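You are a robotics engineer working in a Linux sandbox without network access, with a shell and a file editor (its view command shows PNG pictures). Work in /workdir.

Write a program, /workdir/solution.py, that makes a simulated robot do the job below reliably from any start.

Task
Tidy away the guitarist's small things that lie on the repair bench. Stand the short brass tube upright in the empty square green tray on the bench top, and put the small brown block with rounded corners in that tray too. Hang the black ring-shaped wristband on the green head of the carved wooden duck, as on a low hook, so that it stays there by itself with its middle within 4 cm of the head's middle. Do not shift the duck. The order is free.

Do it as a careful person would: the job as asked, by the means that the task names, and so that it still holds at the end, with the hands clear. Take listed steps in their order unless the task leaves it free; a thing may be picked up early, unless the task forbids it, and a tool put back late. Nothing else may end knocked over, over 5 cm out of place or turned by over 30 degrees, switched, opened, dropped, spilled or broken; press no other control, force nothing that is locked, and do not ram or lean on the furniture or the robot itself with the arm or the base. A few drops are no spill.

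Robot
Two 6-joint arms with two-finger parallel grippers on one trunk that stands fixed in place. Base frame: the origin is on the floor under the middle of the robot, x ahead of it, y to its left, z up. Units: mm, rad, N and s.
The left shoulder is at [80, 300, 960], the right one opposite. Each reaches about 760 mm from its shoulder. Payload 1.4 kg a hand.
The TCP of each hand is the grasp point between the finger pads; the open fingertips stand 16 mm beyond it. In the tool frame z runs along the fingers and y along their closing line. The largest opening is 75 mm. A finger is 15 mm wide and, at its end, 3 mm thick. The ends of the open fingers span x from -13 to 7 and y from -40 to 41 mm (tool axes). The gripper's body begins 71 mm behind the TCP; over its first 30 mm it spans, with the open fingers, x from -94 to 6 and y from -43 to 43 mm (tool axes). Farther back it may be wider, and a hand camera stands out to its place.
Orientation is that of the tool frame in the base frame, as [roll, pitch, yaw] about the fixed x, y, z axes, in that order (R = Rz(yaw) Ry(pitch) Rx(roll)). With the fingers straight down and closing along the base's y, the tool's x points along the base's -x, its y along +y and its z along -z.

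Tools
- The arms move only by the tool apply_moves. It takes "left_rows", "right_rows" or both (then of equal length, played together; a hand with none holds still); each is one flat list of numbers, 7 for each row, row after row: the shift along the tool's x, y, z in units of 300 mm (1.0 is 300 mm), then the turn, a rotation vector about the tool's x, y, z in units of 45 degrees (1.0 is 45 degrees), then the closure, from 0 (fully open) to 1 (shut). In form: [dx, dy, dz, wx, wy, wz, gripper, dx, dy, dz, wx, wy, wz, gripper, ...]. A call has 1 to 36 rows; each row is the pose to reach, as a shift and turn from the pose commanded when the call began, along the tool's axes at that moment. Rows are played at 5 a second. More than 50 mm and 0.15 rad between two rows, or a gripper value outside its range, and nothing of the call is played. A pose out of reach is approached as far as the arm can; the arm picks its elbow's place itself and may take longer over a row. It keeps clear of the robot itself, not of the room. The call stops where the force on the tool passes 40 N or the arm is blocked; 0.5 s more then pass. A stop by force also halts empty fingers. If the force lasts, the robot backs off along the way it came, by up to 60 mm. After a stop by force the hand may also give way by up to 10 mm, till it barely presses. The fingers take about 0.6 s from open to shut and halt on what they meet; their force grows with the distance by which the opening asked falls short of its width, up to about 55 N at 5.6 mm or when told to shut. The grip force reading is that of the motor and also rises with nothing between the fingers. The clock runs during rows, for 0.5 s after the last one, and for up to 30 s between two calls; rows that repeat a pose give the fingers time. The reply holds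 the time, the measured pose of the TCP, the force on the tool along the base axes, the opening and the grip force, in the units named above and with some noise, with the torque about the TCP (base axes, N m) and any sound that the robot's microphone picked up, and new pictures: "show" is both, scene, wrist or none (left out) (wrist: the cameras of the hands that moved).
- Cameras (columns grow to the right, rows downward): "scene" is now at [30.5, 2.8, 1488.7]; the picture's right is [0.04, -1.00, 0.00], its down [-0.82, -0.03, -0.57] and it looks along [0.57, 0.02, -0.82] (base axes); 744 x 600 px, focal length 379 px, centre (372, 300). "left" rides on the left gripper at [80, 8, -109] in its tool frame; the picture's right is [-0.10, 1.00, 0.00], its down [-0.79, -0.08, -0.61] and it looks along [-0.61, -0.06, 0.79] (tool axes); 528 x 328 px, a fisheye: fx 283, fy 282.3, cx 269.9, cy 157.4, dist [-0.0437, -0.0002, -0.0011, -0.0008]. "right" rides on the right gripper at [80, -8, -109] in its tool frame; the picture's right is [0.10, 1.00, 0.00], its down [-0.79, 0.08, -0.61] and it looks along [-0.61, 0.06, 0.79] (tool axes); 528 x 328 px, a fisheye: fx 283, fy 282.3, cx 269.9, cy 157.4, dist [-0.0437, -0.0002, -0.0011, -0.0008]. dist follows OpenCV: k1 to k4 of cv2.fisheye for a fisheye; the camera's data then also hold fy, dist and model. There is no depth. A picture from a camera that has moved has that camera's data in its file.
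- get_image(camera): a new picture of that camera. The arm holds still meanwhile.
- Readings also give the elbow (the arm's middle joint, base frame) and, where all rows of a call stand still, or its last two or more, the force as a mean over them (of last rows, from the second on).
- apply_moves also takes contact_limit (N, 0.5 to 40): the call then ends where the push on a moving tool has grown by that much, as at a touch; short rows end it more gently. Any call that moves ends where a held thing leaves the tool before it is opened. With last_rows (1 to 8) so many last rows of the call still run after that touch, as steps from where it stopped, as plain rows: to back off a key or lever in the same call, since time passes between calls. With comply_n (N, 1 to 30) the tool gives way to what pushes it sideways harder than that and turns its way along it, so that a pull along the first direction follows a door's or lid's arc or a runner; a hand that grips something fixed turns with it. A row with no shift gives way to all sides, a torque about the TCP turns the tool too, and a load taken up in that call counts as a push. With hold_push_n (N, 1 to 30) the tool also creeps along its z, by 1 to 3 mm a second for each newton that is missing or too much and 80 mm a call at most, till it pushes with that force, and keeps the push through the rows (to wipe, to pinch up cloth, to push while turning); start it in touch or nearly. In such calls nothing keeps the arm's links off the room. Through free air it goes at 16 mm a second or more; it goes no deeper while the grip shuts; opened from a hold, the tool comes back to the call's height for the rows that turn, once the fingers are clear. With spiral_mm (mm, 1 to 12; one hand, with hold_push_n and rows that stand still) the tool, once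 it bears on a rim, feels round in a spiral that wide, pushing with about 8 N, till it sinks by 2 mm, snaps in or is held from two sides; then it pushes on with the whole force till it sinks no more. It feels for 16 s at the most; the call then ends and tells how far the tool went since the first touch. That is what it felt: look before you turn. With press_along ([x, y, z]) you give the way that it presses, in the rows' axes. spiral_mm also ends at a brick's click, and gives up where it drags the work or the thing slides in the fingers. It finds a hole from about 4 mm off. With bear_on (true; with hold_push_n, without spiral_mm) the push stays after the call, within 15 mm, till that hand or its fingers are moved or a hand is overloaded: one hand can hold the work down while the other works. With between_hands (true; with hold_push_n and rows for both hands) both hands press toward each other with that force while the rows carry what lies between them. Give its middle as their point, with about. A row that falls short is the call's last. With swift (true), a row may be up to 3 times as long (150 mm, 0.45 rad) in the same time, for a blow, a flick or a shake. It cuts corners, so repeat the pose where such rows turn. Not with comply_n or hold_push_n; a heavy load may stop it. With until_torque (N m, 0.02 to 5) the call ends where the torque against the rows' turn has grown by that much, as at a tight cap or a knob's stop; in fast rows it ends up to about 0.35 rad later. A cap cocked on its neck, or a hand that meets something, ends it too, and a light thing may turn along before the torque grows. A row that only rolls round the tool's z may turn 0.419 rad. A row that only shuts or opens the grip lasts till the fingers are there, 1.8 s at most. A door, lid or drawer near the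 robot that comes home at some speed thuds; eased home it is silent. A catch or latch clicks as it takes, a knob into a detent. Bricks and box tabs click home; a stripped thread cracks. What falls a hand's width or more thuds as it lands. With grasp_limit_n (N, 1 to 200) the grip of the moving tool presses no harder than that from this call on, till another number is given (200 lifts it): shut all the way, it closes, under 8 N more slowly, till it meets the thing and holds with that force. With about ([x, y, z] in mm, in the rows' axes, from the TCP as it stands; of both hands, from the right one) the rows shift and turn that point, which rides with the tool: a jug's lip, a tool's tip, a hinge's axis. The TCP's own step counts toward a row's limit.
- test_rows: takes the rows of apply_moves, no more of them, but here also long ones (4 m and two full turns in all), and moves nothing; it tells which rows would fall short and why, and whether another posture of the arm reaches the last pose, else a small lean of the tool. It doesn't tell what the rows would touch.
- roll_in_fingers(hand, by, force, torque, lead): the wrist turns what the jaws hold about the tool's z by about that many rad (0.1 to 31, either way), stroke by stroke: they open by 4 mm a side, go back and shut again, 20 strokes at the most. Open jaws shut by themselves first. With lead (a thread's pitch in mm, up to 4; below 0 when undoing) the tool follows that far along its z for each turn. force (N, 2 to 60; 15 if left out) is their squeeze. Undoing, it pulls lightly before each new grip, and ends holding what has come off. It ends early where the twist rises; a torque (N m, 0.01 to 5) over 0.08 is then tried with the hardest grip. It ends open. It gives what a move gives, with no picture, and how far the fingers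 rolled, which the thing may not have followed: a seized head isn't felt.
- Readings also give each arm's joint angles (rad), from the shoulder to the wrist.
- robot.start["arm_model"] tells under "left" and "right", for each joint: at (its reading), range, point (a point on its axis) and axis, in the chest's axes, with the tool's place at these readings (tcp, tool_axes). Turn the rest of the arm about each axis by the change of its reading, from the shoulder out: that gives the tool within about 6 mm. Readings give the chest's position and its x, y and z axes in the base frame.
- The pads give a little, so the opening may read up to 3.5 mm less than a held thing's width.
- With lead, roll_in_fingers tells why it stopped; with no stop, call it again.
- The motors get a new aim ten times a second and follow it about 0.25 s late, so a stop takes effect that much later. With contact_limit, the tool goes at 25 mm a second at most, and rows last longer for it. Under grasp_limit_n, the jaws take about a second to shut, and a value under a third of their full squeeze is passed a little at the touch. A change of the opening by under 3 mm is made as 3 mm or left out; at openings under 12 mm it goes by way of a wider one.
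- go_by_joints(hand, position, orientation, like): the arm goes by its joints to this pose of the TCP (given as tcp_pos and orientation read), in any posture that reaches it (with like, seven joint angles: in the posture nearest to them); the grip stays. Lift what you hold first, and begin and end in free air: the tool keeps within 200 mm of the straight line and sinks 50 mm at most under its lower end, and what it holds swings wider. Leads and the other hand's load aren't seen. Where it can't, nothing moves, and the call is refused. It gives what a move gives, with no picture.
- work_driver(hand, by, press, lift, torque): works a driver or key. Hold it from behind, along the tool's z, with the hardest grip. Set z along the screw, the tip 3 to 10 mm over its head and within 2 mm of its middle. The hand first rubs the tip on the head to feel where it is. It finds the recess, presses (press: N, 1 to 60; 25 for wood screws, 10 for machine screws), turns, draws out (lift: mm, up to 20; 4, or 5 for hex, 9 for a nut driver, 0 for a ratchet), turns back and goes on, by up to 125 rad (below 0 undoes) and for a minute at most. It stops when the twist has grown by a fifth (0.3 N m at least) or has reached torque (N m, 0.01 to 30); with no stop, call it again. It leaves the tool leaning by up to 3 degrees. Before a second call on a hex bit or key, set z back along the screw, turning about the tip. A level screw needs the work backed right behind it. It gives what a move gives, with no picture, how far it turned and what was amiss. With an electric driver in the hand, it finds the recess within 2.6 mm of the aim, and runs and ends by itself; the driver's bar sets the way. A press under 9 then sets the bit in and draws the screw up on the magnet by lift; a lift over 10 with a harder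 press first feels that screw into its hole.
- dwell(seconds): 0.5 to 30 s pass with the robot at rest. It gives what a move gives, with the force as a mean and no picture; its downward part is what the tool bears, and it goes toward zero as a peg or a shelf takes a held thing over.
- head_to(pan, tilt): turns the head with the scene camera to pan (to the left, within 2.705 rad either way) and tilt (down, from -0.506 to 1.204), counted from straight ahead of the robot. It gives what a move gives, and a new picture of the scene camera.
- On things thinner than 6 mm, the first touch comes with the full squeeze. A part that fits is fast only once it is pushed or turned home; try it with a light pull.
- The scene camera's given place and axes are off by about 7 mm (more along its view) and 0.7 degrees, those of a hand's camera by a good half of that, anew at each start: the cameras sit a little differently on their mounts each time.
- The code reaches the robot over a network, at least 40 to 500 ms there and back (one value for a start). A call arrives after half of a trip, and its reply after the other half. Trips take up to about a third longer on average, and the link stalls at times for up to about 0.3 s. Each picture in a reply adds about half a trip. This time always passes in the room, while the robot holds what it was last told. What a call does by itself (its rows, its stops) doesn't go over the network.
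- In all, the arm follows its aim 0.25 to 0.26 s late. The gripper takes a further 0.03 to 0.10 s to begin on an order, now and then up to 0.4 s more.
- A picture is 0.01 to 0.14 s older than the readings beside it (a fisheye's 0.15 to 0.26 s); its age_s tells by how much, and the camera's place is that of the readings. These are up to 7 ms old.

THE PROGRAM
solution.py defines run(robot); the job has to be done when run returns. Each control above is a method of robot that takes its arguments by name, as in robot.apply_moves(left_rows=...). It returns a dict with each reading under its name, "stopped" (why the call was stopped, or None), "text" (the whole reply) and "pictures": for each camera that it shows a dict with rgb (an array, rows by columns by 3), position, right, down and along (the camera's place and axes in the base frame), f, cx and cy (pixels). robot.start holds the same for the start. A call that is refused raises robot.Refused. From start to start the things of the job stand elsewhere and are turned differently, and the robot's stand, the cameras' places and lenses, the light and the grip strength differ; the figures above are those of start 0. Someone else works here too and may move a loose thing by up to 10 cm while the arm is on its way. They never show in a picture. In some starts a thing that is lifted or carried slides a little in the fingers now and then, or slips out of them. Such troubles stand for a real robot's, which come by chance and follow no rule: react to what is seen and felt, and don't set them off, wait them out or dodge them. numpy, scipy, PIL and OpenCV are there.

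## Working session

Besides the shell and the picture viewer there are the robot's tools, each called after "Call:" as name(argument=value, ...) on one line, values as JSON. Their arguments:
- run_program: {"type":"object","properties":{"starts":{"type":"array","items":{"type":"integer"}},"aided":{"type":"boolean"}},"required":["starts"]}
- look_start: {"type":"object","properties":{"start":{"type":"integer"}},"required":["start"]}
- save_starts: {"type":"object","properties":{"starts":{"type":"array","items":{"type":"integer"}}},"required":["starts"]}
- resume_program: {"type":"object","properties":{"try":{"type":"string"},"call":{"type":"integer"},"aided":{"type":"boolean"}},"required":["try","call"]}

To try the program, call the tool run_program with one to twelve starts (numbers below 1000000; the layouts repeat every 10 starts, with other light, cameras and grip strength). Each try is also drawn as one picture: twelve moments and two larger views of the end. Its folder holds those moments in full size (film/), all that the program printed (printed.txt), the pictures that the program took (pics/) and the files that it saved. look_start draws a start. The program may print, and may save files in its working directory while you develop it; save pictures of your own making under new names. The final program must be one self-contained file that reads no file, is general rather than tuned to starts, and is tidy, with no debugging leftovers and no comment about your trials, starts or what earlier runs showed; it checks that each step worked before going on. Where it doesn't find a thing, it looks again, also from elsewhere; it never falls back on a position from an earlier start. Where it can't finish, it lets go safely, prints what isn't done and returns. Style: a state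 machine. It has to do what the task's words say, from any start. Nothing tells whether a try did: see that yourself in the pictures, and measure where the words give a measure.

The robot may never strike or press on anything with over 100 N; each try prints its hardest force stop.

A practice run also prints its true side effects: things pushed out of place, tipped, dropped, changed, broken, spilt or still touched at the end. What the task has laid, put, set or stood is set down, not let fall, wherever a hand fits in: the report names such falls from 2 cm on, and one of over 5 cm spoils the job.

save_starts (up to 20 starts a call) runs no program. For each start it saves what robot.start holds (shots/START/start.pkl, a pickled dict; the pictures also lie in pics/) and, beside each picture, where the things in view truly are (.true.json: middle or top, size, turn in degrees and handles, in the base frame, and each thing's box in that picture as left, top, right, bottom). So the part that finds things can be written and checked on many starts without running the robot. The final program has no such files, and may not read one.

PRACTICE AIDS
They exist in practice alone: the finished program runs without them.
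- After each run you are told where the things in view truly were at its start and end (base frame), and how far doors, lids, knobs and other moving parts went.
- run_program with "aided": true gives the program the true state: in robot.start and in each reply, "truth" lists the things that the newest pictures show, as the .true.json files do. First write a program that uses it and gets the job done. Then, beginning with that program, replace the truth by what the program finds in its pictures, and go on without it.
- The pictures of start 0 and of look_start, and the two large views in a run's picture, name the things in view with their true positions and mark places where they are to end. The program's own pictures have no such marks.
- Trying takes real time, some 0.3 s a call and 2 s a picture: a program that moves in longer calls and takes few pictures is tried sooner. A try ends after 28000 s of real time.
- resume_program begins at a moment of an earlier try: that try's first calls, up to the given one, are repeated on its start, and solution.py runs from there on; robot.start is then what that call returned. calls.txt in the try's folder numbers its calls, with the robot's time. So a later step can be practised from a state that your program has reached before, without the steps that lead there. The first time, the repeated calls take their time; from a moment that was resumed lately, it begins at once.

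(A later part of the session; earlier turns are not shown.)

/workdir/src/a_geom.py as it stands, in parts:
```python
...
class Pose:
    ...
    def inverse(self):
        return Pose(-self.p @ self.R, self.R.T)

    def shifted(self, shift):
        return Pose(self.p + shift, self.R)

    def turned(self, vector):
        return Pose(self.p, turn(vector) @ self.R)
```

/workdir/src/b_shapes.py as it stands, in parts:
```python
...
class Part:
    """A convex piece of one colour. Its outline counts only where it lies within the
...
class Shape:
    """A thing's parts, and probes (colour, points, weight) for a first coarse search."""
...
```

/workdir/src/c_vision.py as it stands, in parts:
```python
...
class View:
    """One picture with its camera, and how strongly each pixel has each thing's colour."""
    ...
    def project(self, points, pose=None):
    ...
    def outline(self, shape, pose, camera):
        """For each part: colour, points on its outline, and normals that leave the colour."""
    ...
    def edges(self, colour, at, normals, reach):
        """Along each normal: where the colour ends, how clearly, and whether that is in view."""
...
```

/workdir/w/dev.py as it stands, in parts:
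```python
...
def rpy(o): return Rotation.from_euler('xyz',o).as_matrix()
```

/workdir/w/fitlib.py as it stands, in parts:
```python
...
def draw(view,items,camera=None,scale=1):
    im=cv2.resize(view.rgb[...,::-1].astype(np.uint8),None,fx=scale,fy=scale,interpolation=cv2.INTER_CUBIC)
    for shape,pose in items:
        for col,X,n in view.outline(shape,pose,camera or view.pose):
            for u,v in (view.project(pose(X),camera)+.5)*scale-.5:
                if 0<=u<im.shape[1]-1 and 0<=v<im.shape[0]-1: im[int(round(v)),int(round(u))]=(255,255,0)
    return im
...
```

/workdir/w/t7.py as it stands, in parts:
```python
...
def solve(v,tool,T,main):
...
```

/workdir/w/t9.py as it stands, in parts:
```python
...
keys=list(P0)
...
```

```bash
cd /workdir; cat w/dev.py w/fitlib.py w/kin.py w/base.py w/e2.py w/t6.py w/t7.py
```

```text
import pickle,json,sys,time,glob
for _f in sorted(glob.glob('/workdir/src/[a-z]_*.py'))+['/workdir/w/fitlib.py']: exec(compile(open(_f).read(),_f,'exec'))
np.set_printoptions(precision=1,suppress=True,linewidth=170)
def rpy(o): return Rotation.from_euler('xyz',o).as_matrix()
# joint camera + things fit (development)
def fit(view, things, cam_sig, reaches=(10,7,5,3,2,2), camera=None, pivot=None):
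    """things: list of (shape, pose, sigma6)"""
    camera=camera or view.pose; pivot=camera.p if pivot is None else pivot
    sig=np.concatenate([cam_sig]+[t[2] for t in things]); x=np.zeros(len(sig))
    def poses(x):
        Q=turn(x[3:6]); c=Pose(pivot+Q@(camera.p-pivot)+x[:3],Q@camera.R)
        return c,[t[1].shifted(x[6+6*i:9+6*i]).turned(x[9+6*i:12+6*i]) for i,t in enumerate(things)]
    free=np.nonzero(sig>0)[0]
    for reach in reaches:
        c,ps=poses(x); data=[]; q=[]
        for i,(t,p) in enumerate(zip(things,ps)):
            qq=[]
            for col,X,n in view.outline(t[0],p,c):
                at=view.project(p(X),c); off,st,fr=view.edges(col,at,n,reach)
                data.append((i,X,n,at+off[:,None]*n,st)); qq.append(np.c_[st*np.exp(-.5*(off/1.5)**2),fr,off*st,st])
            qq=np.concatenate(qq); q.append((qq[:,0].sum()/max(1,qq[:,1].sum()),qq[:,1].mean(),qq[:,2].sum()/(qq[:,3].sum()+1e-9)))
        def res(x):
            c,ps=poses(x); return np.concatenate([((view.project(ps[i](X),c)-g)*n).sum(1) for i,X,n,g,st in data])
        st=np.concatenate([d[4] for d in data])
        for it in range(2):
            r=res(x); J=np.stack([(res(x+np.eye(len(x))[k]*sig[k]*1e-3)-r)*1e3 for k in free],1)
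            w=st/(1+(r/(0.4*reach))**2)/ (0.6*reach)**2
            H=J.T@(J*w[:,None])+np.eye(len(free))
            x[free]-=np.linalg.solve(H,J.T@(w*r)+x[free]/sig[free])*sig[free]
    c,ps=poses(x); return c,ps,q,x
def draw(view,items,camera=None,scale=1):
    im=cv2.resize(view.rgb[...,::-1].astype(np.uint8),None,fx=scale,fy=scale,interpolation=cv2.INTER_CUBIC)
    for shape,pose in items:
        for col,X,n in view.outline(shape,pose,camera or view.pose):
            for u,v in (view.project(pose(X),camera)+.5)*scale-.5:
                if 0<=u<im.shape[1]-1 and 0<=v<im.shape[0]-1: im[int(round(v)),int(round(u))]=(255,255,0)
    return im
NAMES={'brass slide':'tube','green tested tray':'tray','felt waxing block':'block','wristband':'band','carved duck':'duck'}
def truth(things):
    out={}
    for t in things:
        if t['name'] in NAMES and 'centre' in t:
            n=NAMES[t['name']]; P=Pose(t['centre'],yawed(t['yaw']*DEG))
            if n=='duck': P=Pose(P([-53,0,HEAD_HEIGHT-68]),P.R)
            out[n]=P
    return out
import numpy as np
from scipy.spatial.transform import Rotation as Rot
def rot(v): return Rot.from_rotvec(v).as_matrix()
def rpy(o): return Rot.from_euler('xyz',o).as_matrix()
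def hand_axes(heading,lean,roll=0.0):
    """Fingers lean from straight down towards the heading; roll is about the fingers."""
    return rot([0,0,heading])@rot([0,-lean,0])@np.diag([-1.,1,-1])@rot([0,0,roll])
class Kin:
    def __init__(s,start,side):
        m=start['arm_model'][side]; idx=[0,1,3,4,5,6]
        s.c=np.array(start['chest position']); 
        s.at=np.array(m['at'])[idx]; s.rng=np.array(m['range'])[idx]
        s.pt=np.array(m['point'])[idx]+s.c; s.ax=np.array(m['axis'])[idx]; s.ax/=np.linalg.norm(s.ax,axis=1)[:,None]
        s.tcp=np.array(m['tcp'])+s.c; s.R0=Rot.from_matrix(np.array(m['tool_axes']).T).as_matrix()
    def fk(s,q):
        R=np.eye(3);t=np.zeros(3);P=[];A=[]
        for i in range(6):
            P.append(R@s.pt[i]+t);A.append(R@s.ax[i])
            Q=rot(s.ax[i]*(q[i]-s.at[i])); t=t+R@(s.pt[i]-Q@s.pt[i]); R=R@Q
        return R@s.tcp+t,R@s.R0,np.array(P),np.array(A)
    def ik(s,p,R,q=None):
        q=s.at.copy() if q is None else q.copy()
        for it in range(60):
            pp,RR,P,A=s.fk(q)
            e=np.r_[(p-pp)/200,Rot.from_matrix(R@RR.T).as_rotvec()]
            if np.abs(e).max()<1e-4: break
            J=np.vstack([np.cross(A,pp-P).T/200,A.T])
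            dq=J.T@np.linalg.solve(J@J.T+1e-3*np.eye(6),e)
            q=np.clip(q+dq*min(1,0.4/np.abs(dq).max()),s.rng[:,0],s.rng[:,1])
        return q,np.linalg.norm(e)*200
import pickle
class Arm:
    def __init__(s,robot,side,log):
        s.r=robot;s.side=side;s.log=log;s.kin=Kin(robot.start,side);s.take(robot.start);s.cp,s.cR=s.p.copy(),s.R.copy();s.g=0.0
    def take(s,rep):
        s.rep=rep;s.p=np.array(rep[s.side+'_tcp_pos']);s.R=rpy(rep[s.side+'_orientation'])
    def move(s,p,R,g=None,speed=35,hold=1,tag='',**kw):
        g=s.g if g is None else g
        p=np.array(p,float)
        d=s.cR.T@(p-s.cp);w=Rot.from_matrix(s.cR.T@R).as_rotvec()
        n=int(max(1,np.ceil(np.linalg.norm(d)/speed),np.ceil(np.linalg.norm(w)/0.12)))
        rows=[]
        for i in list(range(1,n+1))+[n]*hold: rows+=list(d*i/n/300)+list(w*i/n/(np.pi/4))+[g]
        rep=s.r.apply_moves(**{s.side+'_rows':[float(x) for x in rows]},**kw)
        s.take(rep);s.g=g
        s.cp,s.cR=p,R
        if rep['stopped']: s.cp,s.cR=s.p.copy(),s.R.copy()
        print(tag,s.side,'t',rep['time_s'],'cmd',np.round(p,1),'err',np.round(s.p-p,1),np.round(np.degrees(Rot.from_matrix(s.R@R.T).as_rotvec()),2),'F',rep[s.side+'_ft_force'],'w',rep[s.side+'_grip_width'],rep[s.side+'_finger_force'],rep['stopped'])
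        s.log.append((tag,s.side,p,R,rep))
        return rep
    def pic(s,tag,cam=None):
        rep=s.r.get_image(camera=cam or s.side); s.log.append((tag,s.side,s.cp,s.cR,rep)); return rep
    def heading(s,p): return np.arctan2(p[1]-s.kin.pt[0][1],p[0]-s.kin.pt[0][0])
def run(robot):
    log=[]
    L=Arm(robot,'left',log);Rr=Arm(robot,'right',log)
    d=np.radians
    T={t['name']:t for t in robot.start['truth'] if 'centre' in t}
    log.append(('start','left',None,None,robot.start))
    def park(A,sg): A.move([300,sg*400,1040],hand_axes(sg*d(22),d(20)),tag='park',speed=45)
    for A,sg in ((L,1),(Rr,-1)):
        A.move(A.p+[-15,0,150],hand_axes(0,d(10)),tag='up',speed=45); park(A,sg)
    rep=robot.head_to(pan=0.0,tilt=0.9); log.append(('head','left',None,None,rep))
    T.update({t['name']:t for t in rep['truth'] if 'centre' in t})
    def view(A,name,offs,c=None):
        c=np.array(T[name]['centre'],float) if c is None else c; h=A.heading(c); u=np.array([np.cos(h),np.sin(h),0])
        for back,z in offs:
            p=c-back*u; p[2]=z
            for lean in (25,30,35,40,45,50,55,60):
                q,e=A.kin.ik(p,hand_axes(h,d(lean)))
                if e<1 and q[2]>0.85 and q[3]<1.4: break
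            A.move(p,hand_axes(h,d(lean)),tag=name,hold=3,show='wrist',speed=45)
    view(Rr,'felt waxing block',[(60,1000),(20,945)])
    view(Rr,'brass slide',[(80,1000),(30,950)])
    view(Rr,'green tested tray',[(90,1000),(30,960)])
    park(Rr,-1)
    hd=np.array(T['carved duck']['centre'],float)+[-53,0,48]
    view(L,'duck',[(80,1050),(15,1035)],hd)
    view(L,'wristband',[(80,1040),(60,990),(20,945),(80,1040)])
    pickle.dump(log,open('log.pkl','wb'))
exec(open('w/dev.py').read())
rows=[]
for s in (10,11,12,13,14,5,6,7,8,9):
    log=pickle.load(open(f'runs/004_start{s}/log.pkl','rb'))
    rep=[l[4] for l in log if l[0]=='head'][0]; T=truth(rep['truth']); v=View(rep['pictures']['scene']); items=[]; line=''
    t0=time.time()
    for n,z,yaws in (('tube',880,[0]),('block',865,np.arange(0,180,30)),('band',857,[0]),('tray',875,np.arange(0,90,15)),('duck',966,np.arange(0,360,20))):
        c=v.candidates(SHAPES[n],grid(np.arange(400,760,4),np.arange(-420,420,4),[z]),yawed(np.array(yaws)*DEG),4); out=[]
        for p in c:
            _,ps,q,_=fit(v,[(SHAPES[n],p,[20,20,0,0,0,0.5*(len(yaws)>1)])],np.zeros(6),reaches=(4,3,2,2)); out.append((q[0][0],ps[0],q[0][2]))
        out.sort(key=lambda o:-o[0]); items.append((SHAPES[n],out[0][1]))
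        other=[o[0] for o in out[1:] if np.linalg.norm(o[1].p-out[0][1].p)>20]
        line+=f'{n} {(out[0][1].p-T[n].p)[:2]} {turn_vector(out[0][1].R@T[n].R.T)[2]/DEG%(90 if n=="tray" else 180)*(len(yaws)>1):.0f} q{out[0][0]:.2f}/{max(other+[0]):.2f} b{out[0][2]:.1f} | '
    print(s,line,round(time.time()-t0,1))
    im=draw(v,items,scale=3); c=(v.project(T['band'].p)*3).astype(int); rows.append(im[c[1]-180:c[1]+200,c[0]-350:c[0]+420])
cv2.imwrite('w/z.png',np.vstack([np.hstack(rows[i:i+2]) for i in range(0,6,2)]))
exec(open('w/dev.py').read())
def finger(w,sg): return np.array([[1,0,16],[-6,0,16],[1,3,16],[-6,3,16],[7,0,-5],[7,6,-12],[7,22,-55],[7,22,-70],[7,0,-70],[-42,0,-33],[-60,0,-70]])*[1,sg,1]+[0,sg*w/2,0]
KEY={'felt waxing block':'block','brass slide':'tube','green tested tray':'tray','duck':'duck','wristband':'band'}
def solve(v,tool,T,main):
    for sg in (1,-1): v.cover(tool(finger(75,sg)),8)
    P=T[main]; g=grid(np.arange(-10,10,.5),np.arange(-10,10,.5),[0])*DEG
    pos=v.pose.p+turn(g@v.pose.R.T)@(P.p-v.pose.p); best=None
    for c in v.candidates(SHAPES[main],pos,P.R[None],2):
        a=unit(c.p-v.pose.p); b=unit(P.p-v.pose.p); cam=v.pose.turned(np.cross(a,b))
        cam,_,q,_=fit(v,[(SHAPES[main],P,np.zeros(6))],[10,10,10,.08,.08,.08],camera=cam)
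        if best is None or q[0][0]>best[1]: best=(cam,q[0][0])
    if best is None: return None
    cam=best[0]; names=[]
    for n in T:
        uv=v.project(T[n].p,cam)
        if n==main or (10<uv[0]<518 and 5<uv[1]<323 and v.open[int(uv[1]),int(uv[0])]>0): names.append(n)
    cam,_,q,_=fit(v,[(SHAPES[n],T[n],np.zeros(6)) for n in names],[10,10,10,.08,.08,.08],camera=cam,reaches=(12,10,7,5,3,2,2))
    return cam,names,q
if __name__=='__main__':
  res=[];ims=[]
  for s in (10,11,12,13,14,5,6,7,8,9):
    log=pickle.load(open(f'runs/004_start{s}/log.pkl','rb')); T={}
    for l in log:
        T.update(truth(l[4].get('truth',[])))
        if l[0] not in KEY: continue
        side=l[1]; rep=l[4]; tool=Pose(rep[side+'_tcp_pos'],rpy(rep[side+'_orientation'])); v=View(rep['pictures'][side])
        r=solve(v,tool,T,KEY[l[0]])
        if r is None: print(s,l[0],'none'); continue
        cam,names,q=r; true=cam@(v.pose.inverse()@tool)
        h=np.arctan2(tool.R[1,1],tool.R[0,1])-np.pi/2; H=yawed(h)
        if s in (10,11,13,7): print(s,side,KEY[l[0]].ljust(5),'dR(head)',H.T@turn_vector(true.R@tool.R.T)/DEG,'dTCP',H.T@(true.p-tool.p),'dcam',H.T@(cam.p-v.pose.p),' '.join(f'{n}:{a[0]:.2f}/{a[2]:.1f}' for n,a in zip(names,q)))
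        res.append((s,side,l[0],rep['pictures'][side],tool,cam,dict(T),names,q,H.T@turn_vector(true.R@tool.R.T)/DEG,H.T@(true.p-tool.p)))
        if s==12: ims.append(draw(v,[(SHAPES[n],T[n]) for n in names],cam,2)[::-1,::-1][230:,150:900])
  pickle.dump(res,open('w/solved.pkl','wb'))
  for s in (10,11,12,13,14,5,6,7,8,9):
    for side in ('right','left'):
        a=np.array([np.r_[r[9],r[10]] for r in res if r[0]==s and r[1]==side]); print(s,side,np.median(a,0),a.std(0))
  cv2.imwrite('w/z.png',np.vstack([np.hstack([ims[i],ims[j]]) for i,j in ((1,2),(5,7),(9,10))]))
```

View /workdir/start0/pics/000_scene.png

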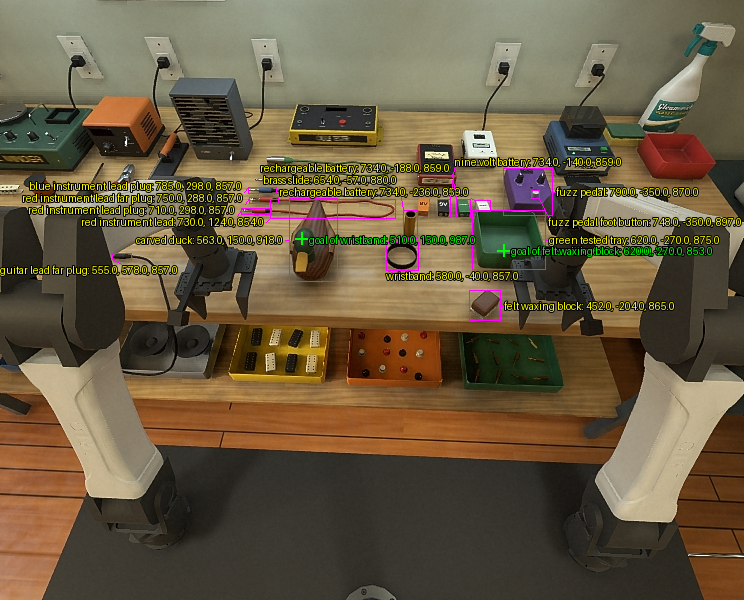

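```bash
cd /workdir; ls runs/004_start12/pics; cat w/sheet.py; cat w/t9.py; python3 - <<'E'
import pickle
log=pickle.load(open('runs/004_start12/log.pkl','rb'))
for t in log[-1][4]['truth']: print(t)
print(log[-1][4]['text'])
print(log[0][4]['arm_model']['left'])
print(log[0][4].keys())
E
```

```text
000_left.json
000_left.png
000_right.json
000_right.png
000_scene.json
000_scene.png
006_scene.json
006_scene.png
007_right.json
007_right.png
008_right.json
008_right.png
010_right.json
010_right.png
011_right.json
011_right.png
012_right.json
012_right.png
014_right.json
014_right.png
017_left.json
017_left.png
018_left.json
018_left.png
019_left.json
019_left.png
021_left.json
021_left.png
022_left.json
022_left.png
023_left.json
023_left.png
import sys,cv2,numpy as np,os
def sheet(files,out,cols=3,scale=1.0,flip=True):
    ims=[]
    for f in files:
        im=cv2.imread(f)
        if 'scene' not in f and flip: im=im[::-1,::-1].copy()
        if 'scene' in f: im=im[110:438,108:636].copy()
        im=cv2.resize(im,None,fx=scale,fy=scale,interpolation=cv2.INTER_CUBIC)
        cv2.putText(im,os.path.basename(f)[:-4],(4,14),0,0.5,(255,255,255),1)
        ims.append(im)
    while len(ims)%cols: ims.append(np.zeros_like(ims[0]))
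    cv2.imwrite(out,np.vstack([np.hstack(ims[i:i+cols]) for i in range(0,len(ims),cols)]))
if __name__=='__main__':
    d=sys.argv[1]; cols=int(sys.argv[2]); sc=float(sys.argv[3])
    sheet([f'{d}/pics/{n}.png' for n in sys.argv[4:]],'w/sheet.png',cols,sc)
exec(open('w/dev.py').read())
exec(open('w/t7.py').read().split("KEY=")[0].split('\n',1)[1])
res=pickle.load(open('w/solved.pkl','rb'))
P0=dict(px=0.,tr=12.5,tt=30,bx=25,by=17.5,blo=-9,bhi=15,brr=5,brz=4,ty=65,ty0=65,trr=9,tz=25,R=32.5,Ri=30.5,bw=7,hx=26,hy=19,hz=20,hcx=0,hcz=0,nr=13.5,nx=3,nlo=-48,b0w=10,b0l=-9,b0h=1,b1x=-58,b1w=9,b1l=-15,b1h=-11)
keys=list(P0)
def build(p):
    g=type('o',(),p)
    tray=np.r_[rounded_box([-g.ty,-g.ty,g.tz],[g.ty,g.ty,g.tz],[g.trr,g.trr,0]),rounded_box([-g.ty0,-g.ty0,-25],[g.ty0,g.ty0,-25],[g.trr,g.trr,0])]
    return {'tube':Shape([Part('brass',cylinder(g.tr,-30,g.tt))],0),
     'block':Shape([Part('brown',rounded_box([-g.bx,-g.by,g.blo],[g.bx,g.by,g.bhi],[g.brr,g.brr,g.brz]))],0),
     'tray':Shape([Part('green',tray)],0),
     'band':Shape([Part('black',cylinder(g.R,-7,g.bw,48)),Part('black',circle(g.Ri,g.bw,48),hole=True,within=[2]),Part('black',circle(g.Ri,-7,48),hole=True,within=[1])],0),
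     'duck':Shape([Part('green',ellipsoid(np.array([g.hx,g.hy,g.hz]))+[g.hcx,0,g.hcz],without=[1,2]),Part('green',cylinder(g.nr,g.nlo,-10,16)+[g.nx,0,0],without=[0,2]),
        Part('brass',np.r_[grid([-22],[-g.b0w,g.b0w],[g.b0l,g.b0h]),grid([g.b1x],[-g.b1w,g.b1w],[g.b1l,g.b1h])],without=[0])],0)}
views=[]
def add(pic,tool,cam,T,names):
    v=View(pic); v.rgb=255*(v.rgb/255)**1.5*1.3
    if tool is not None:
        for sg in (1,-1): v.cover(tool(finger(75,sg)),8)
    views.append([v,cam,T,names])
for s,side,tag,pic,tool,cam,T,names,q,_,_ in res:
    if min(a[0] for a in q)>0.3 and len(names)>=3: add(pic,tool,cam,T,names)
import importlib.util
src=open('w/t7.py').read(); exec('def solve'+src.split('def solve')[1].split('if __name__')[0])
log=pickle.load(open('runs/003_start0/log.pkl','rb')); T=truth(json.load(open('shots/0/pics/000_scene.true.json'))['things']); n0=len(views)
for l in log:
    if l[0].startswith('duck'):
        side=l[1]; rep=l[4]; tool=Pose(rep[side+'_tcp_pos'],rpy(rep[side+'_orientation'])); v=View(rep['pictures'][side])
        cam,names,q=solve(v,tool,T,'duck'); print(l[0],names,[round(a[0],2) for a in q]); add(rep['pictures'][side],tool,cam,T,names)
p=dict(P0)
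for it in range(5):
    S=build(p); dS=[build({**p,k:p[k]+0.05}) for k in keys]; H=np.eye(len(keys))*3; g=np.array([3*(p[k]-P0[k]) for k in keys]); Q={}
    for vi,V in enumerate(views):
        v,cam,T,names=V
        cam,_,q,_=fit(v,[(S[n],T[n],np.zeros(6)) for n in names],[10,10,10,.08,.08,.08],camera=cam,reaches=(3,2)); V[1]=cam
        rr=[];JJ=[];JC=[];W=[]
        for n,a in zip(names,q):
            Q.setdefault(n,[]).append(a[0])
            for pi,part in enumerate(S[n].parts):
                sh=Shape(S[n].parts,0); 
                pcs=[x for x in v.outline(S[n],T[n],cam)]
                break
            for col,X,nn in pcs:
                pi=int(np.argmin([np.linalg.norm(X[:,None]-pt.points[None],axis=2).min(1).mean()+(1e3 if pt.colour!=col else 0)+(0.2 if (n=='band' and not pt.hole) else 0) for pt in S[n].parts]))
                at=v.project(T[n](X),cam); off,st,fr=v.edges(col,at,nn,2.5); sg=-1 if S[n].parts[pi].hole else 1
                h=lambda SS: sg*((sg*nn)@v.project(T[n](SS[n].parts[pi].points),cam).T).max(1)*sg*sg
                h0=h(S); J=np.stack([(h(d)-h0)/0.05 for d in dS],1); J[:,0]=1
                JC.append(np.stack([((v.project(T[n](X),cam.shifted(e[:3]*.01).turned(e[3:]*1e-4))-at)*nn).sum(1) for e in np.eye(6)],1))
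                r=off-p['px']; rr.append(r); JJ.append(J); W.append(st/(1+(r/0.8)**2)*(4 if vi>=n0 else 1))
        w=np.sqrt(np.concatenate(W)); r=np.concatenate(rr)*w; J=np.concatenate(JJ)*w[:,None]; C=np.concatenate(JC)*w[:,None]
        U=np.linalg.qr(C)[0]; J-=U@(U.T@J); r-=U@(U.T@r); H+=J.T@J; g-=J.T@r
    dx=-np.linalg.solve(H,g)
    for k,d in zip(keys,dx): p[k]+=d
    print({n:round(np.mean(q),2) for n,q in Q.items()})
print({k:round(float(x),1) for k,x in p.items()},p['px'])
S=build(p); ims=[]
for v,cam,T,names in views[n0+1:n0+4]+views[n0+5:n0+8]:
    v.rgb=255*(v.rgb/255/1.3)**(1/1.8); im=draw(v,[(S[n],T[n]) for n in names],cam,4); c=(v.project(T['duck']([-12,0,-8]),cam)*4).astype(int)
    im=cv2.copyMakeBorder(im,300,300,300,300,0); ims.append(im[c[1]+110:c[1]+490,c[0]+60:c[0]+540][::-1,::-1])
cv2.imwrite('w/z.png',np.vstack([np.hstack(ims[:3]),np.hstack(ims[3:])]))
{'name': 'brass slide', 'centre': [654.0, -26.0, 880.0], 'size': [25.0, 25.0, 60.0], 'yaw': -165.0, 'tilt': 0, 'foot_top_z': [850.0, 910.0]}
{'name': 'green tested tray', 'top': [620.0, -220.0, 853.0], 'size': [118.0, 118.0], 'yaw': 0.0}
{'name': 'felt waxing block', 'centre': [444.0, -71.0, 865.0], 'size': [50.0, 35.0, 30.0], 'yaw': 57.0, 'tilt': 0, 'foot_top_z': [850.0, 880.0]}
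{'name': 'wristband', 'centre': [580.0, 10.0, 857.0], 'size': [68.0, 65.0, 14.0], 'yaw': 0.0, 'tilt': 0, 'foot_top_z': [850.0, 864.0]}
{'name': 'carved duck', 'centre': [563.0, 200.0, 918.0], 'size': [223.0, 90.0, 136.0], 'yaw': 0.0, 'tilt': 0, 'foot_top_z': [850.0, 986.0]}
{'name': 'nine volt battery', 'centre': [734.0, -43.0, 859.0], 'size': [26.0, 18.0, 48.0], 'yaw': 84.0, 'tilt': 90, 'foot_top_z': [850.0, 867.0]}
{'name': 'red instrument lead', 'centre': [730.0, 174.0, 854.0], 'corners': [[750.0, 318.0, 857.0], [710.0, 328.0, 857.0], [719.0, 35.0, 853.0], [738.0, 31.0, 853.0]], 'top_z': 857.0}
{'name': 'nine volt battery', 'centre': [734.0, -90.0, 859.0], 'size': [26.0, 18.0, 48.0], 'yaw': 89.0, 'tilt': 90, 'foot_top_z': [850.0, 867.0]}
{'name': 'green tested tray', 'centre': [620.0, -220.0, 875.0], 'size': [130.0, 130.0, 50.0], 'yaw': 0.0, 'tilt': 0, 'foot_top_z': [850.0, 900.0]}
{'name': 'rechargeable battery', 'centre': [734.0, -138.0, 859.0], 'size': [26.0, 18.0, 48.0], 'yaw': 94.0, 'tilt': 90, 'foot_top_z': [850.0, 867.0]}
{'name': 'blue instrument lead', 'centre': [804.0, 174.0, 854.0], 'corners': [[785.0, 328.0, 857.0], [793.0, 33.0, 853.0], [812.0, 33.0, 853.0], [825.0, 318.0, 857.0]], 'top_z': 857.0}
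{'name': 'rechargeable battery', 'centre': [734.0, -186.0, 859.0], 'size': [26.0, 18.0, 48.0], 'yaw': 99.0, 'tilt': 90, 'foot_top_z': [850.0, 867.0]}
{'name': 'red instrument lead plug', 'centre': [710.0, 348.0, 857.0], 'size': [13.0, 13.0, 44.0], 'yaw': 0.0, 'tilt': 90, 'foot_top_z': [850.0, 863.0]}
{'name': 'battery tester test button', 'centre': [850.0, -105.0, 889.0], 'handles': [[850.0, -105.0, 892.0]], 'moves': 'slides', 'axis': [0.0, 0.0, -1.0], 'now': -0.0, 'shut_open': [0.0, 3.0]}
{'name': 'red instrument lead far plug', 'centre': [750.0, 338.0, 857.0], 'size': [13.0, 13.0, 44.0], 'yaw': 0.0, 'tilt': 90, 'foot_top_z': [850.0, 863.0]}
{'name': 'green microphone lead', 'centre': [885.0, 168.0, 854.0], 'corners': [[905.0, 306.0, 860.0], [865.0, 316.0, 860.0], [876.0, 36.0, 853.0], [898.0, 37.0, 853.0]], 'top_z': 860.0}
time_s: 41.0
left_tcp_pos: [511.6, 49.0, 1034.0]
left_orientation: [3.14, 0.686, 2.634]
left_ft_force: [0.4, -0.9, -2.0]
left_mean force: [1.16, -0.96, -0.55]
left_torque: [-0.05, -0.02, 0.02]
left_grip_width: 75.0
left_finger_force: 0.1
left_joint angles: [0.508, 0.529, 0.0, 1.042, 0.885, 1.573, 0.0]
left_elbow: [194.1, 225.0, 1188.0]
right_tcp_pos: [303.4, -402.2, 1039.1]
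right_orientation: [-3.137, 0.352, 2.754]
right_ft_force: [2.4, -0.9, 1.5]
right_mean force: [2.16, -0.63, 1.23]
right_torque: [-0.05, -0.01, -0.06]
right_grip_width: 75.0
right_finger_force: 0.1
right_joint angles: [-0.394, -0.162, 0.0, 1.737, 1.216, 1.574, -0.007]
right_elbow: [39.1, -291.0, 1221.1]
left joints allow a turn about the tool's z of: [2.094, -2.094]
chest position: [-0.0, -0.0, 960.0]
chest axes: [[1.0, 0.0, 0.0], [0.0, 1.0, 0.0], [0.0, 0.0, 1.0]]
head pan, tilt: [0.0, 0.901]
{'at': [0.00593, 0.46618, 0.0, 1.62804, 1.04301, 1.57673, -0.00419], 'range': [[-2.58309, 3.01942], [-1.53589, 2.05949], [0.0, 0.0], [0.03491, 3.05433], [-1.53589, 1.53589], [0.03491, 3.10669], [-2.05949, 2.05949]], 'point': [[60.0, 300.0, -40.9], [80.0, 299.9, 0.0], [80.0, 299.9, 0.0], [198.7, 299.2, 235.8], [440.8, 297.7, 165.4], [480.7, 297.5, 91.5], [441.3, 298.0, 56.1]], 'axis': [[0.0, 0.0, -1.0], [0.0059, 1.0, 0.0], [0.0, 0.0, 0.0], [0.0059, 1.0, 0.0], [0.0059, 1.0, 0.0], [1.0, -0.0059, 0.0045], [-0.0045, -0.0059, 1.0]], 'slides': [False, False, False, False, False, False, False], 'tcp': [397.9, 299.2, -75.1], 'tool_axes': [[-0.9999, 0.0101, -0.0044], [0.01, 0.9999, 0.0059], [0.0045, 0.0059, -1.0]]}
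dict_keys(['stopped', 'text', 'time_s', 'left_tcp_pos', 'left_orientation', 'left_ft_force', 'left_torque', 'left_grip_width', 'left_finger_force', 'left_joint angles', 'left_elbow', 'right_tcp_pos', 'right_orientation', 'right_ft_force', 'right_torque', 'right_grip_width', 'right_finger_force', 'right_joint angles', 'right_elbow', 'chest position', 'chest axes', 'head pan, tilt', 'truth', 'pictures', 'arm_model'])
```

```bash
cd /workdir; python3 w/sheet.py runs/004_start12 2 1.5 008_right 011_right 014_right 018_left 021_left 022_left
```

```text
(no output)
```

View /workdir/w/sheet.png

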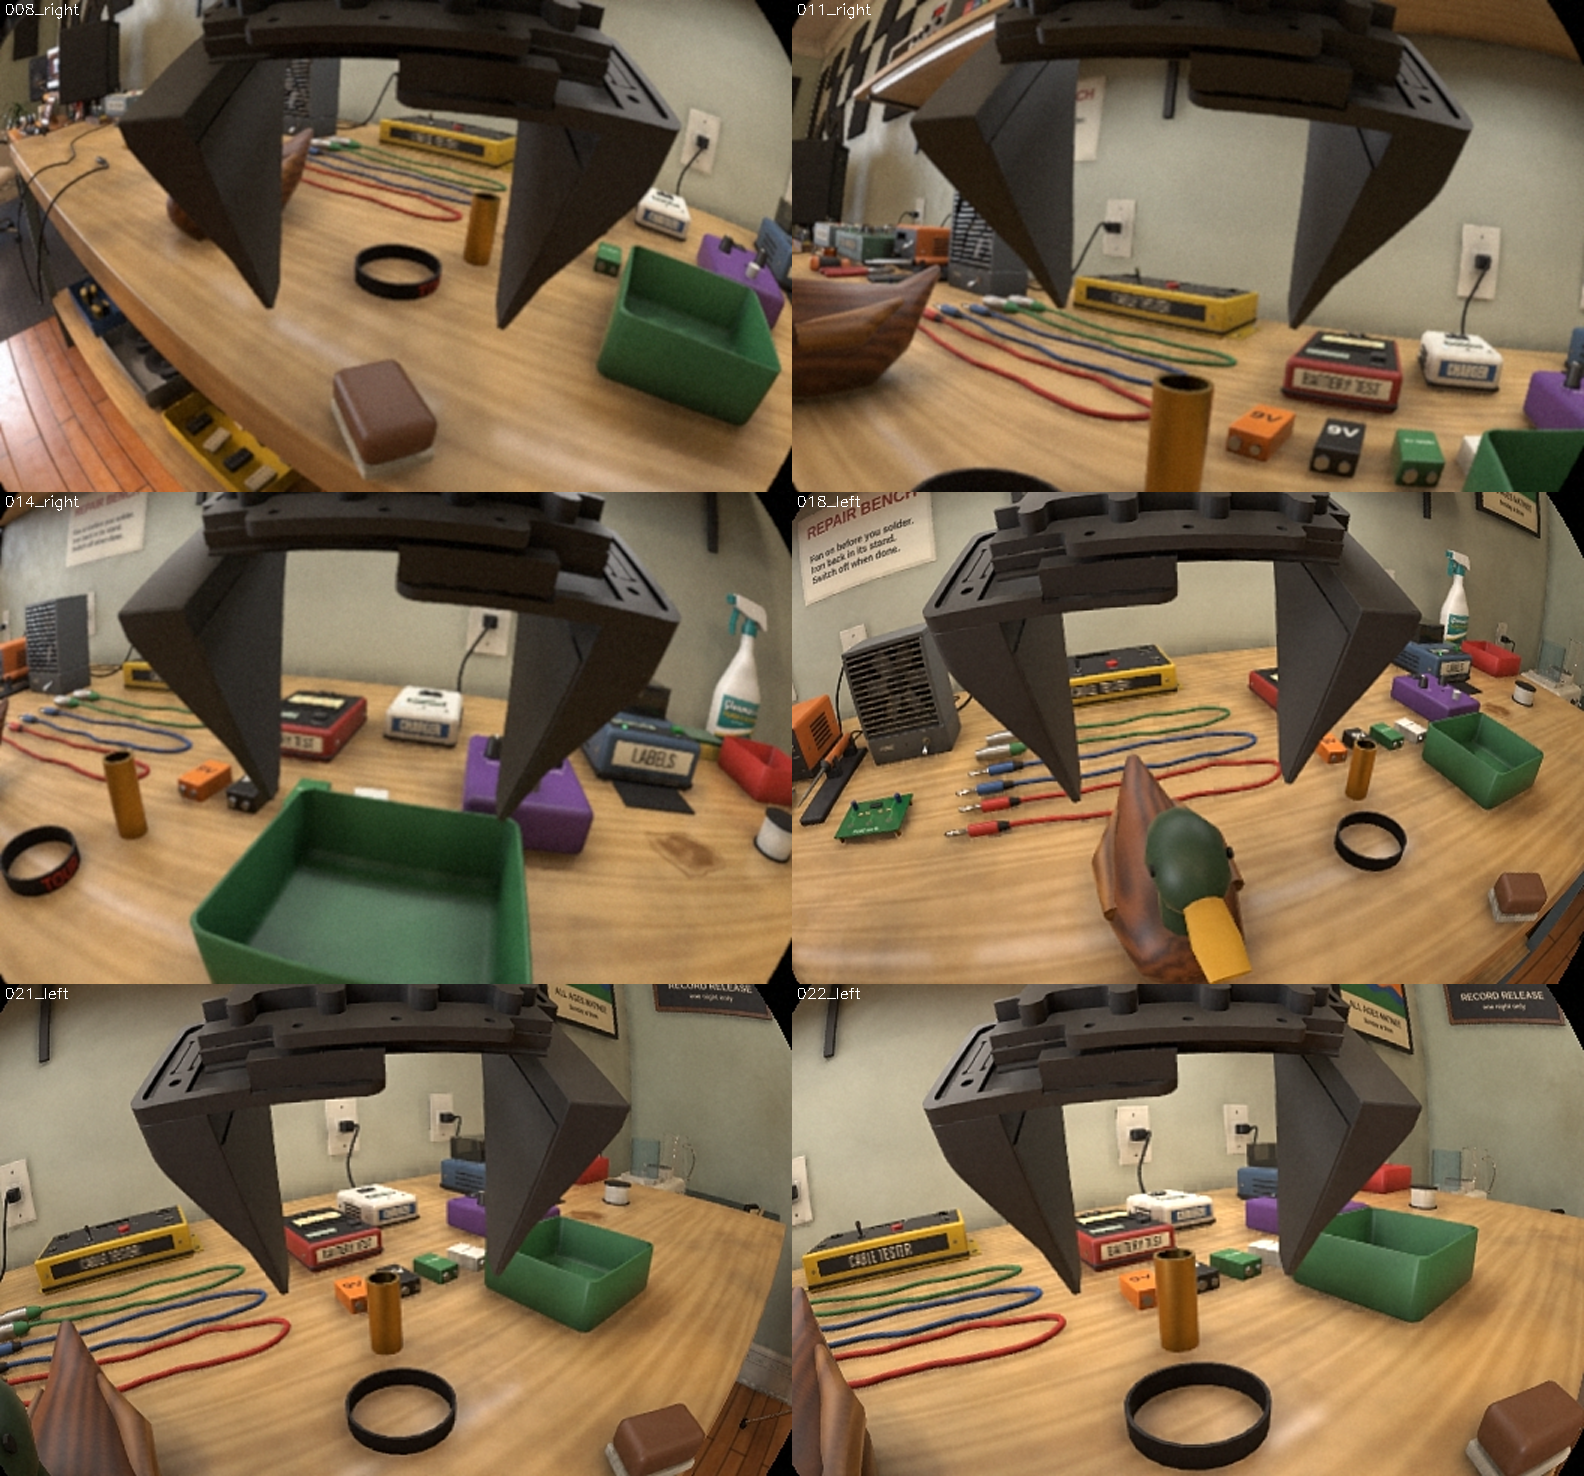

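```bash
cd /workdir; cat > w/f1.py <<'E'
exec(open('w/dev.py').read())
# composite finger pictures per start & arm
data=[]
for s in (10,11,12,13,14,5,6,7,8,9):
    log=pickle.load(open(f'runs/004_start{s}/log.pkl','rb'))
    for side in ('left','right'):
        reps=[l[4] for l in log if l[1]==side and l[0] not in('start','head') and side in (l[4].get('pictures') or {})]
        pic=dict(reps[0]['pictures'][side]); tool=Pose(reps[0][side+'_tcp_pos'],rpy(reps[0][side+'_orientation']))
        v=View(pic); M=[ (Pose(r[side+'_tcp_pos'],rpy(r[side+'_orientation'])).inverse()@View(r['pictures'][side]).pose) for r in reps]
        if s in(10,11): print(s,side,M[0].p,np.std([m.p for m in M],0),v.focal,v.centre,v.fisheye,reps[0][side+'_grip_width'])
        st=np.stack([r['pictures'][side]['rgb'] for r in reps]).astype(np.float32)
        data.append((s,side,[r['pictures'][side] for r in reps],Pose(np.mean([m.p for m in M],0),M[0].R),np.percentile(st,75,axis=0)))
pickle.dump(data,open('w/fingers.pkl','wb'))
ims=[cv2.resize((255*(d[4][::-1,::-1,::-1]/255)**.7).astype(np.uint8)[40:250,70:470],None,fx=2,fy=2,interpolation=cv2.INTER_CUBIC) for d in data[:4]]
cv2.imwrite('w/z.png',np.vstack([np.hstack(ims[:2]),np.hstack(ims[2:])]))
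E
python3 w/f1.py
```

```text
10 left [  80.2    6.5 -109.6] [0.3 0.1 0.2] [283.  282.3] [269.4 156.9] [-0. -0. -0. -0.] 75.1
10 right [  80.    -7.5 -108.5] [0.1 0.1 0.1] [283.  282.3] [269.4 156.9] [-0. -0. -0. -0.] 75.1
11 left [  81.4    7.1 -109.9] [0.3 0.2 0.2] [283.  282.3] [269.4 156.9] [-0. -0. -0. -0.] 75.0
11 right [  79.9   -8.2 -108.8] [0.2 0.2 0.1] [283.  282.3] [269.4 156.9] [-0. -0. -0. -0.] 75.0
```

View /workdir/w/z.png

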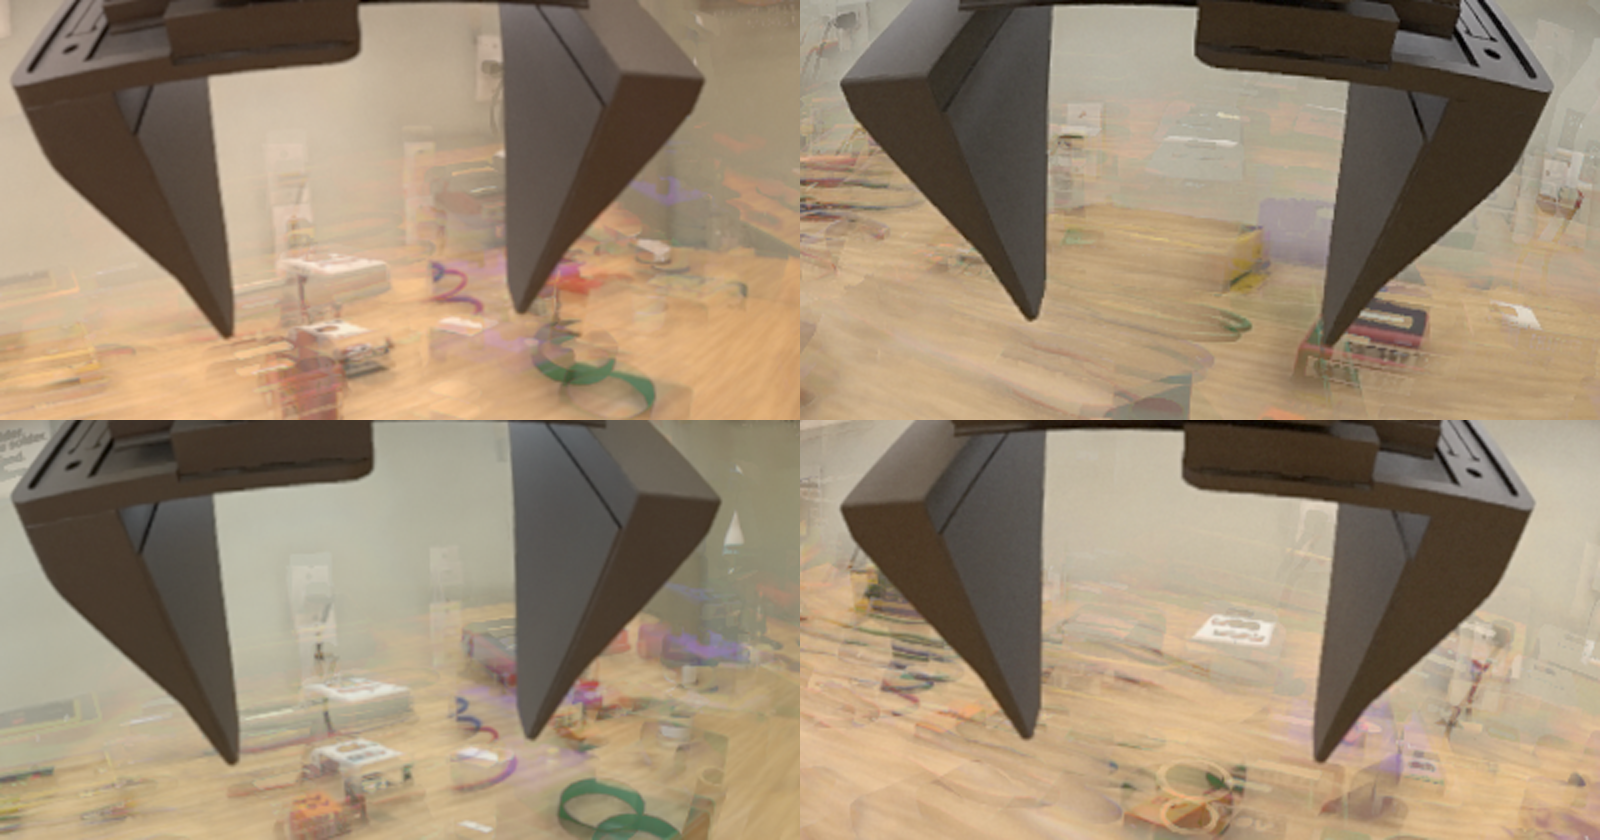

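```bash
cd /workdir; cat > w/f2.py <<'E'
exec(open('w/dev.py').read())
data=pickle.load(open('w/fingers.pkl','rb'))
P0=dict(px=0.,xa=1.,za=16.,xb=-6.,zb=16.,ya=2.,xc=-35.,xd=7.,yd=10.,xe=-14.,ze=7.)
keys=list(P0)
def build(p):
    g=type('o',(),p)
    v=np.array([[g.xa,0,g.za],[g.xa,g.ya,g.za],[g.xb,0,g.zb],[g.xc,0,-25],[g.xd,g.yd,-25],[g.xe,0,g.ze]])
    return Shape([Part('grey',(v+[0,37.5,0])*[1,sg,1]) for sg in (1,-1)],0)
views=[]
for s,side,pics,M,comp in data:
    pic=dict(pics[0]); pic['rgb']=comp; v=View(pic); v.pose=M; v.rgb=255*(v.rgb/255)**1.5*1.3; views.append(v)
p=dict(P0); I=Pose([0,0,0]); sig=np.array([2.3]*3+[.25*DEG]*3)
X6=[np.zeros(6) for v in views]
def cam(v,x): return v.pose.shifted(x[:3]*sig[:3]).turned(x[3:]*sig[3:])
for it,reach in enumerate((10,8,6,4,3,2,2,2,2)):
    S=build(p); dS=[build({**p,k:p[k]+0.05}) for k in keys]; n=len(keys); N=n+6*len(views)
    H=np.eye(N); H[:n,:n]*=0.05; H[0,0]=100; g=np.r_[[H[i,i]*(p[k]-P0[k]) for i,k in enumerate(keys)],np.concatenate(X6)]; rms=[]
    for vi,v in enumerate(views):
        c=cam(v,X6[vi])
        for pi,(col,X,nn) in enumerate(v.outline(S,I,c)):
            k=X[:,2]>-24.9; X=X[k]; nn=nn[k]
            at=v.project(X,c); off,st,fr=v.edges(col,at,nn,reach)
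            h=lambda SS: (nn@v.project(SS.parts[pi].points,c).T).max(1)
            J=np.zeros((len(X),N)); J[:,:n]=np.stack([(h(d)-h(S))/0.05 for d in dS],1); J[:,0]=1
            J[:,n+6*vi:n+6*vi+6]=np.stack([((v.project(X,cam(v,X6[vi]+e*.01))-at)*nn).sum(1)*100 for e in np.eye(6)],1)
            r=off-p['px']; w=st/(1+(r/(0.4*reach))**2)/(0.4*reach)**2; H+=J.T@(J*w[:,None]); g-=J.T@(w*r); rms.append(np.sqrt((st*r*r).sum()/st.sum()))
    dx=-np.linalg.solve(H,g)
    if it<3: dx[:n]*=0.5
    for k,d in zip(keys,dx): p[k]+=d
    for vi in range(len(views)): X6[vi]=X6[vi]+dx[n+6*vi:n+6*vi+6]
    print(np.mean(rms).round(2),{k:round(float(x),1) for k,x in p.items()})
A=np.array(X6)*sig; A[:,3:]/=DEG; np.set_printoptions(precision=2)
print(A[::2].mean(0),A[1::2].mean(0),A.std(0)); print(np.c_[A[:8],[d[3].p for d in data[:8]]])
S=build(p)
for v in views: v.rgb=255*(v.rgb/255/1.3)**(1/2.0)
ims=[draw(v,[(S,I)],cam(v,x),4)[::-1,::-1][400:900,480:1600] for v,x in list(zip(views,X6))[:2]]
cv2.imwrite('w/z.png',np.vstack(ims))
E
python3 w/f2.py
```

```text
4.91 {'px': 0.0, 'xa': 2.2, 'za': 16.2, 'xb': -6.0, 'zb': 15.5, 'ya': 2.1, 'xc': -35.0, 'xd': 7.0, 'yd': 10.1, 'xe': -14.0, 'ze': 7.0}
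2.45 {'px': 0.0, 'xa': 3.6, 'za': 16.7, 'xb': -6.0, 'zb': 15.2, 'ya': 1.6, 'xc': -35.0, 'xd': 7.2, 'yd': 10.1, 'xe': -14.0, 'ze': 7.0}
1.8 {'px': 0.0, 'xa': 4.3, 'za': 17.0, 'xb': -6.0, 'zb': 15.0, 'ya': 1.3, 'xc': -35.0, 'xd': 7.6, 'yd': 10.1, 'xe': -14.0, 'ze': 6.9}
1.55 {'px': 0.0, 'xa': 5.7, 'za': 17.3, 'xb': -6.0, 'zb': 14.9, 'ya': 0.8, 'xc': -35.0, 'xd': 8.5, 'yd': 9.9, 'xe': -14.0, 'ze': 6.2}
1.23 {'px': 0.0, 'xa': 6.1, 'za': 17.5, 'xb': -6.0, 'zb': 14.7, 'ya': 1.0, 'xc': -35.0, 'xd': 9.3, 'yd': 9.6, 'xe': -14.0, 'ze': 5.6}
0.98 {'px': 0.0, 'xa': 6.4, 'za': 17.6, 'xb': -6.0, 'zb': 14.7, 'ya': 1.1, 'xc': -35.0, 'xd': 10.2, 'yd': 9.1, 'xe': -14.0, 'ze': 4.6}
0.96 {'px': 0.0, 'xa': 6.4, 'za': 18.0, 'xb': -6.0, 'zb': 14.0, 'ya': 1.0, 'xc': -35.0, 'xd': 10.8, 'yd': 9.1, 'xe': -14.0, 'ze': 7.0}
1.04 {'px': 0.0, 'xa': 8.5, 'za': 17.3, 'xb': -6.0, 'zb': 15.4, 'ya': 0.6, 'xc': -35.0, 'xd': 10.5, 'yd': 9.9, 'xe': -14.0, 'ze': 4.2}
1.23 {'px': 0.0, 'xa': 6.6, 'za': 17.4, 'xb': -6.0, 'zb': 14.9, 'ya': 0.9, 'xc': -35.0, 'xd': 11.8, 'yd': 9.2, 'xe': -14.0, 'ze': 7.0}
[ 2.55  0.78  0.59 -0.13  0.01  0.09] [ 1.75  0.65 -0.17  0.11 -0.02 -0.12] [3.91 1.98 3.49 0.23 0.08 0.17]
[[   2.69    0.71    0.25   -0.13    0.03    0.13   79.7     6.46 -109.39]
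 [  -0.08    0.94    0.38    0.14   -0.02   -0.14   79.87   -7.41 -108.66]
 [  -1.1     1.99    2.54   -0.07   -0.06   -0.02   80.9     6.95 -110.14]
 [   1.71   -0.22   -0.99    0.02   -0.05   -0.03   79.84   -8.26 -108.79]
 [   5.22    2.49   -3.04   -0.15    0.      0.09   80.51    6.82 -109.8 ]
 [  -5.51    0.47    4.31    0.22   -0.14   -0.17   79.82   -7.93 -108.75]
 [   0.12    0.77    3.22    0.03   -0.04   -0.04   80.94    7.89 -110.15]
 [   3.37    2.15    0.55    0.18    0.04   -0.17   80.14   -8.47 -108.95]]
```

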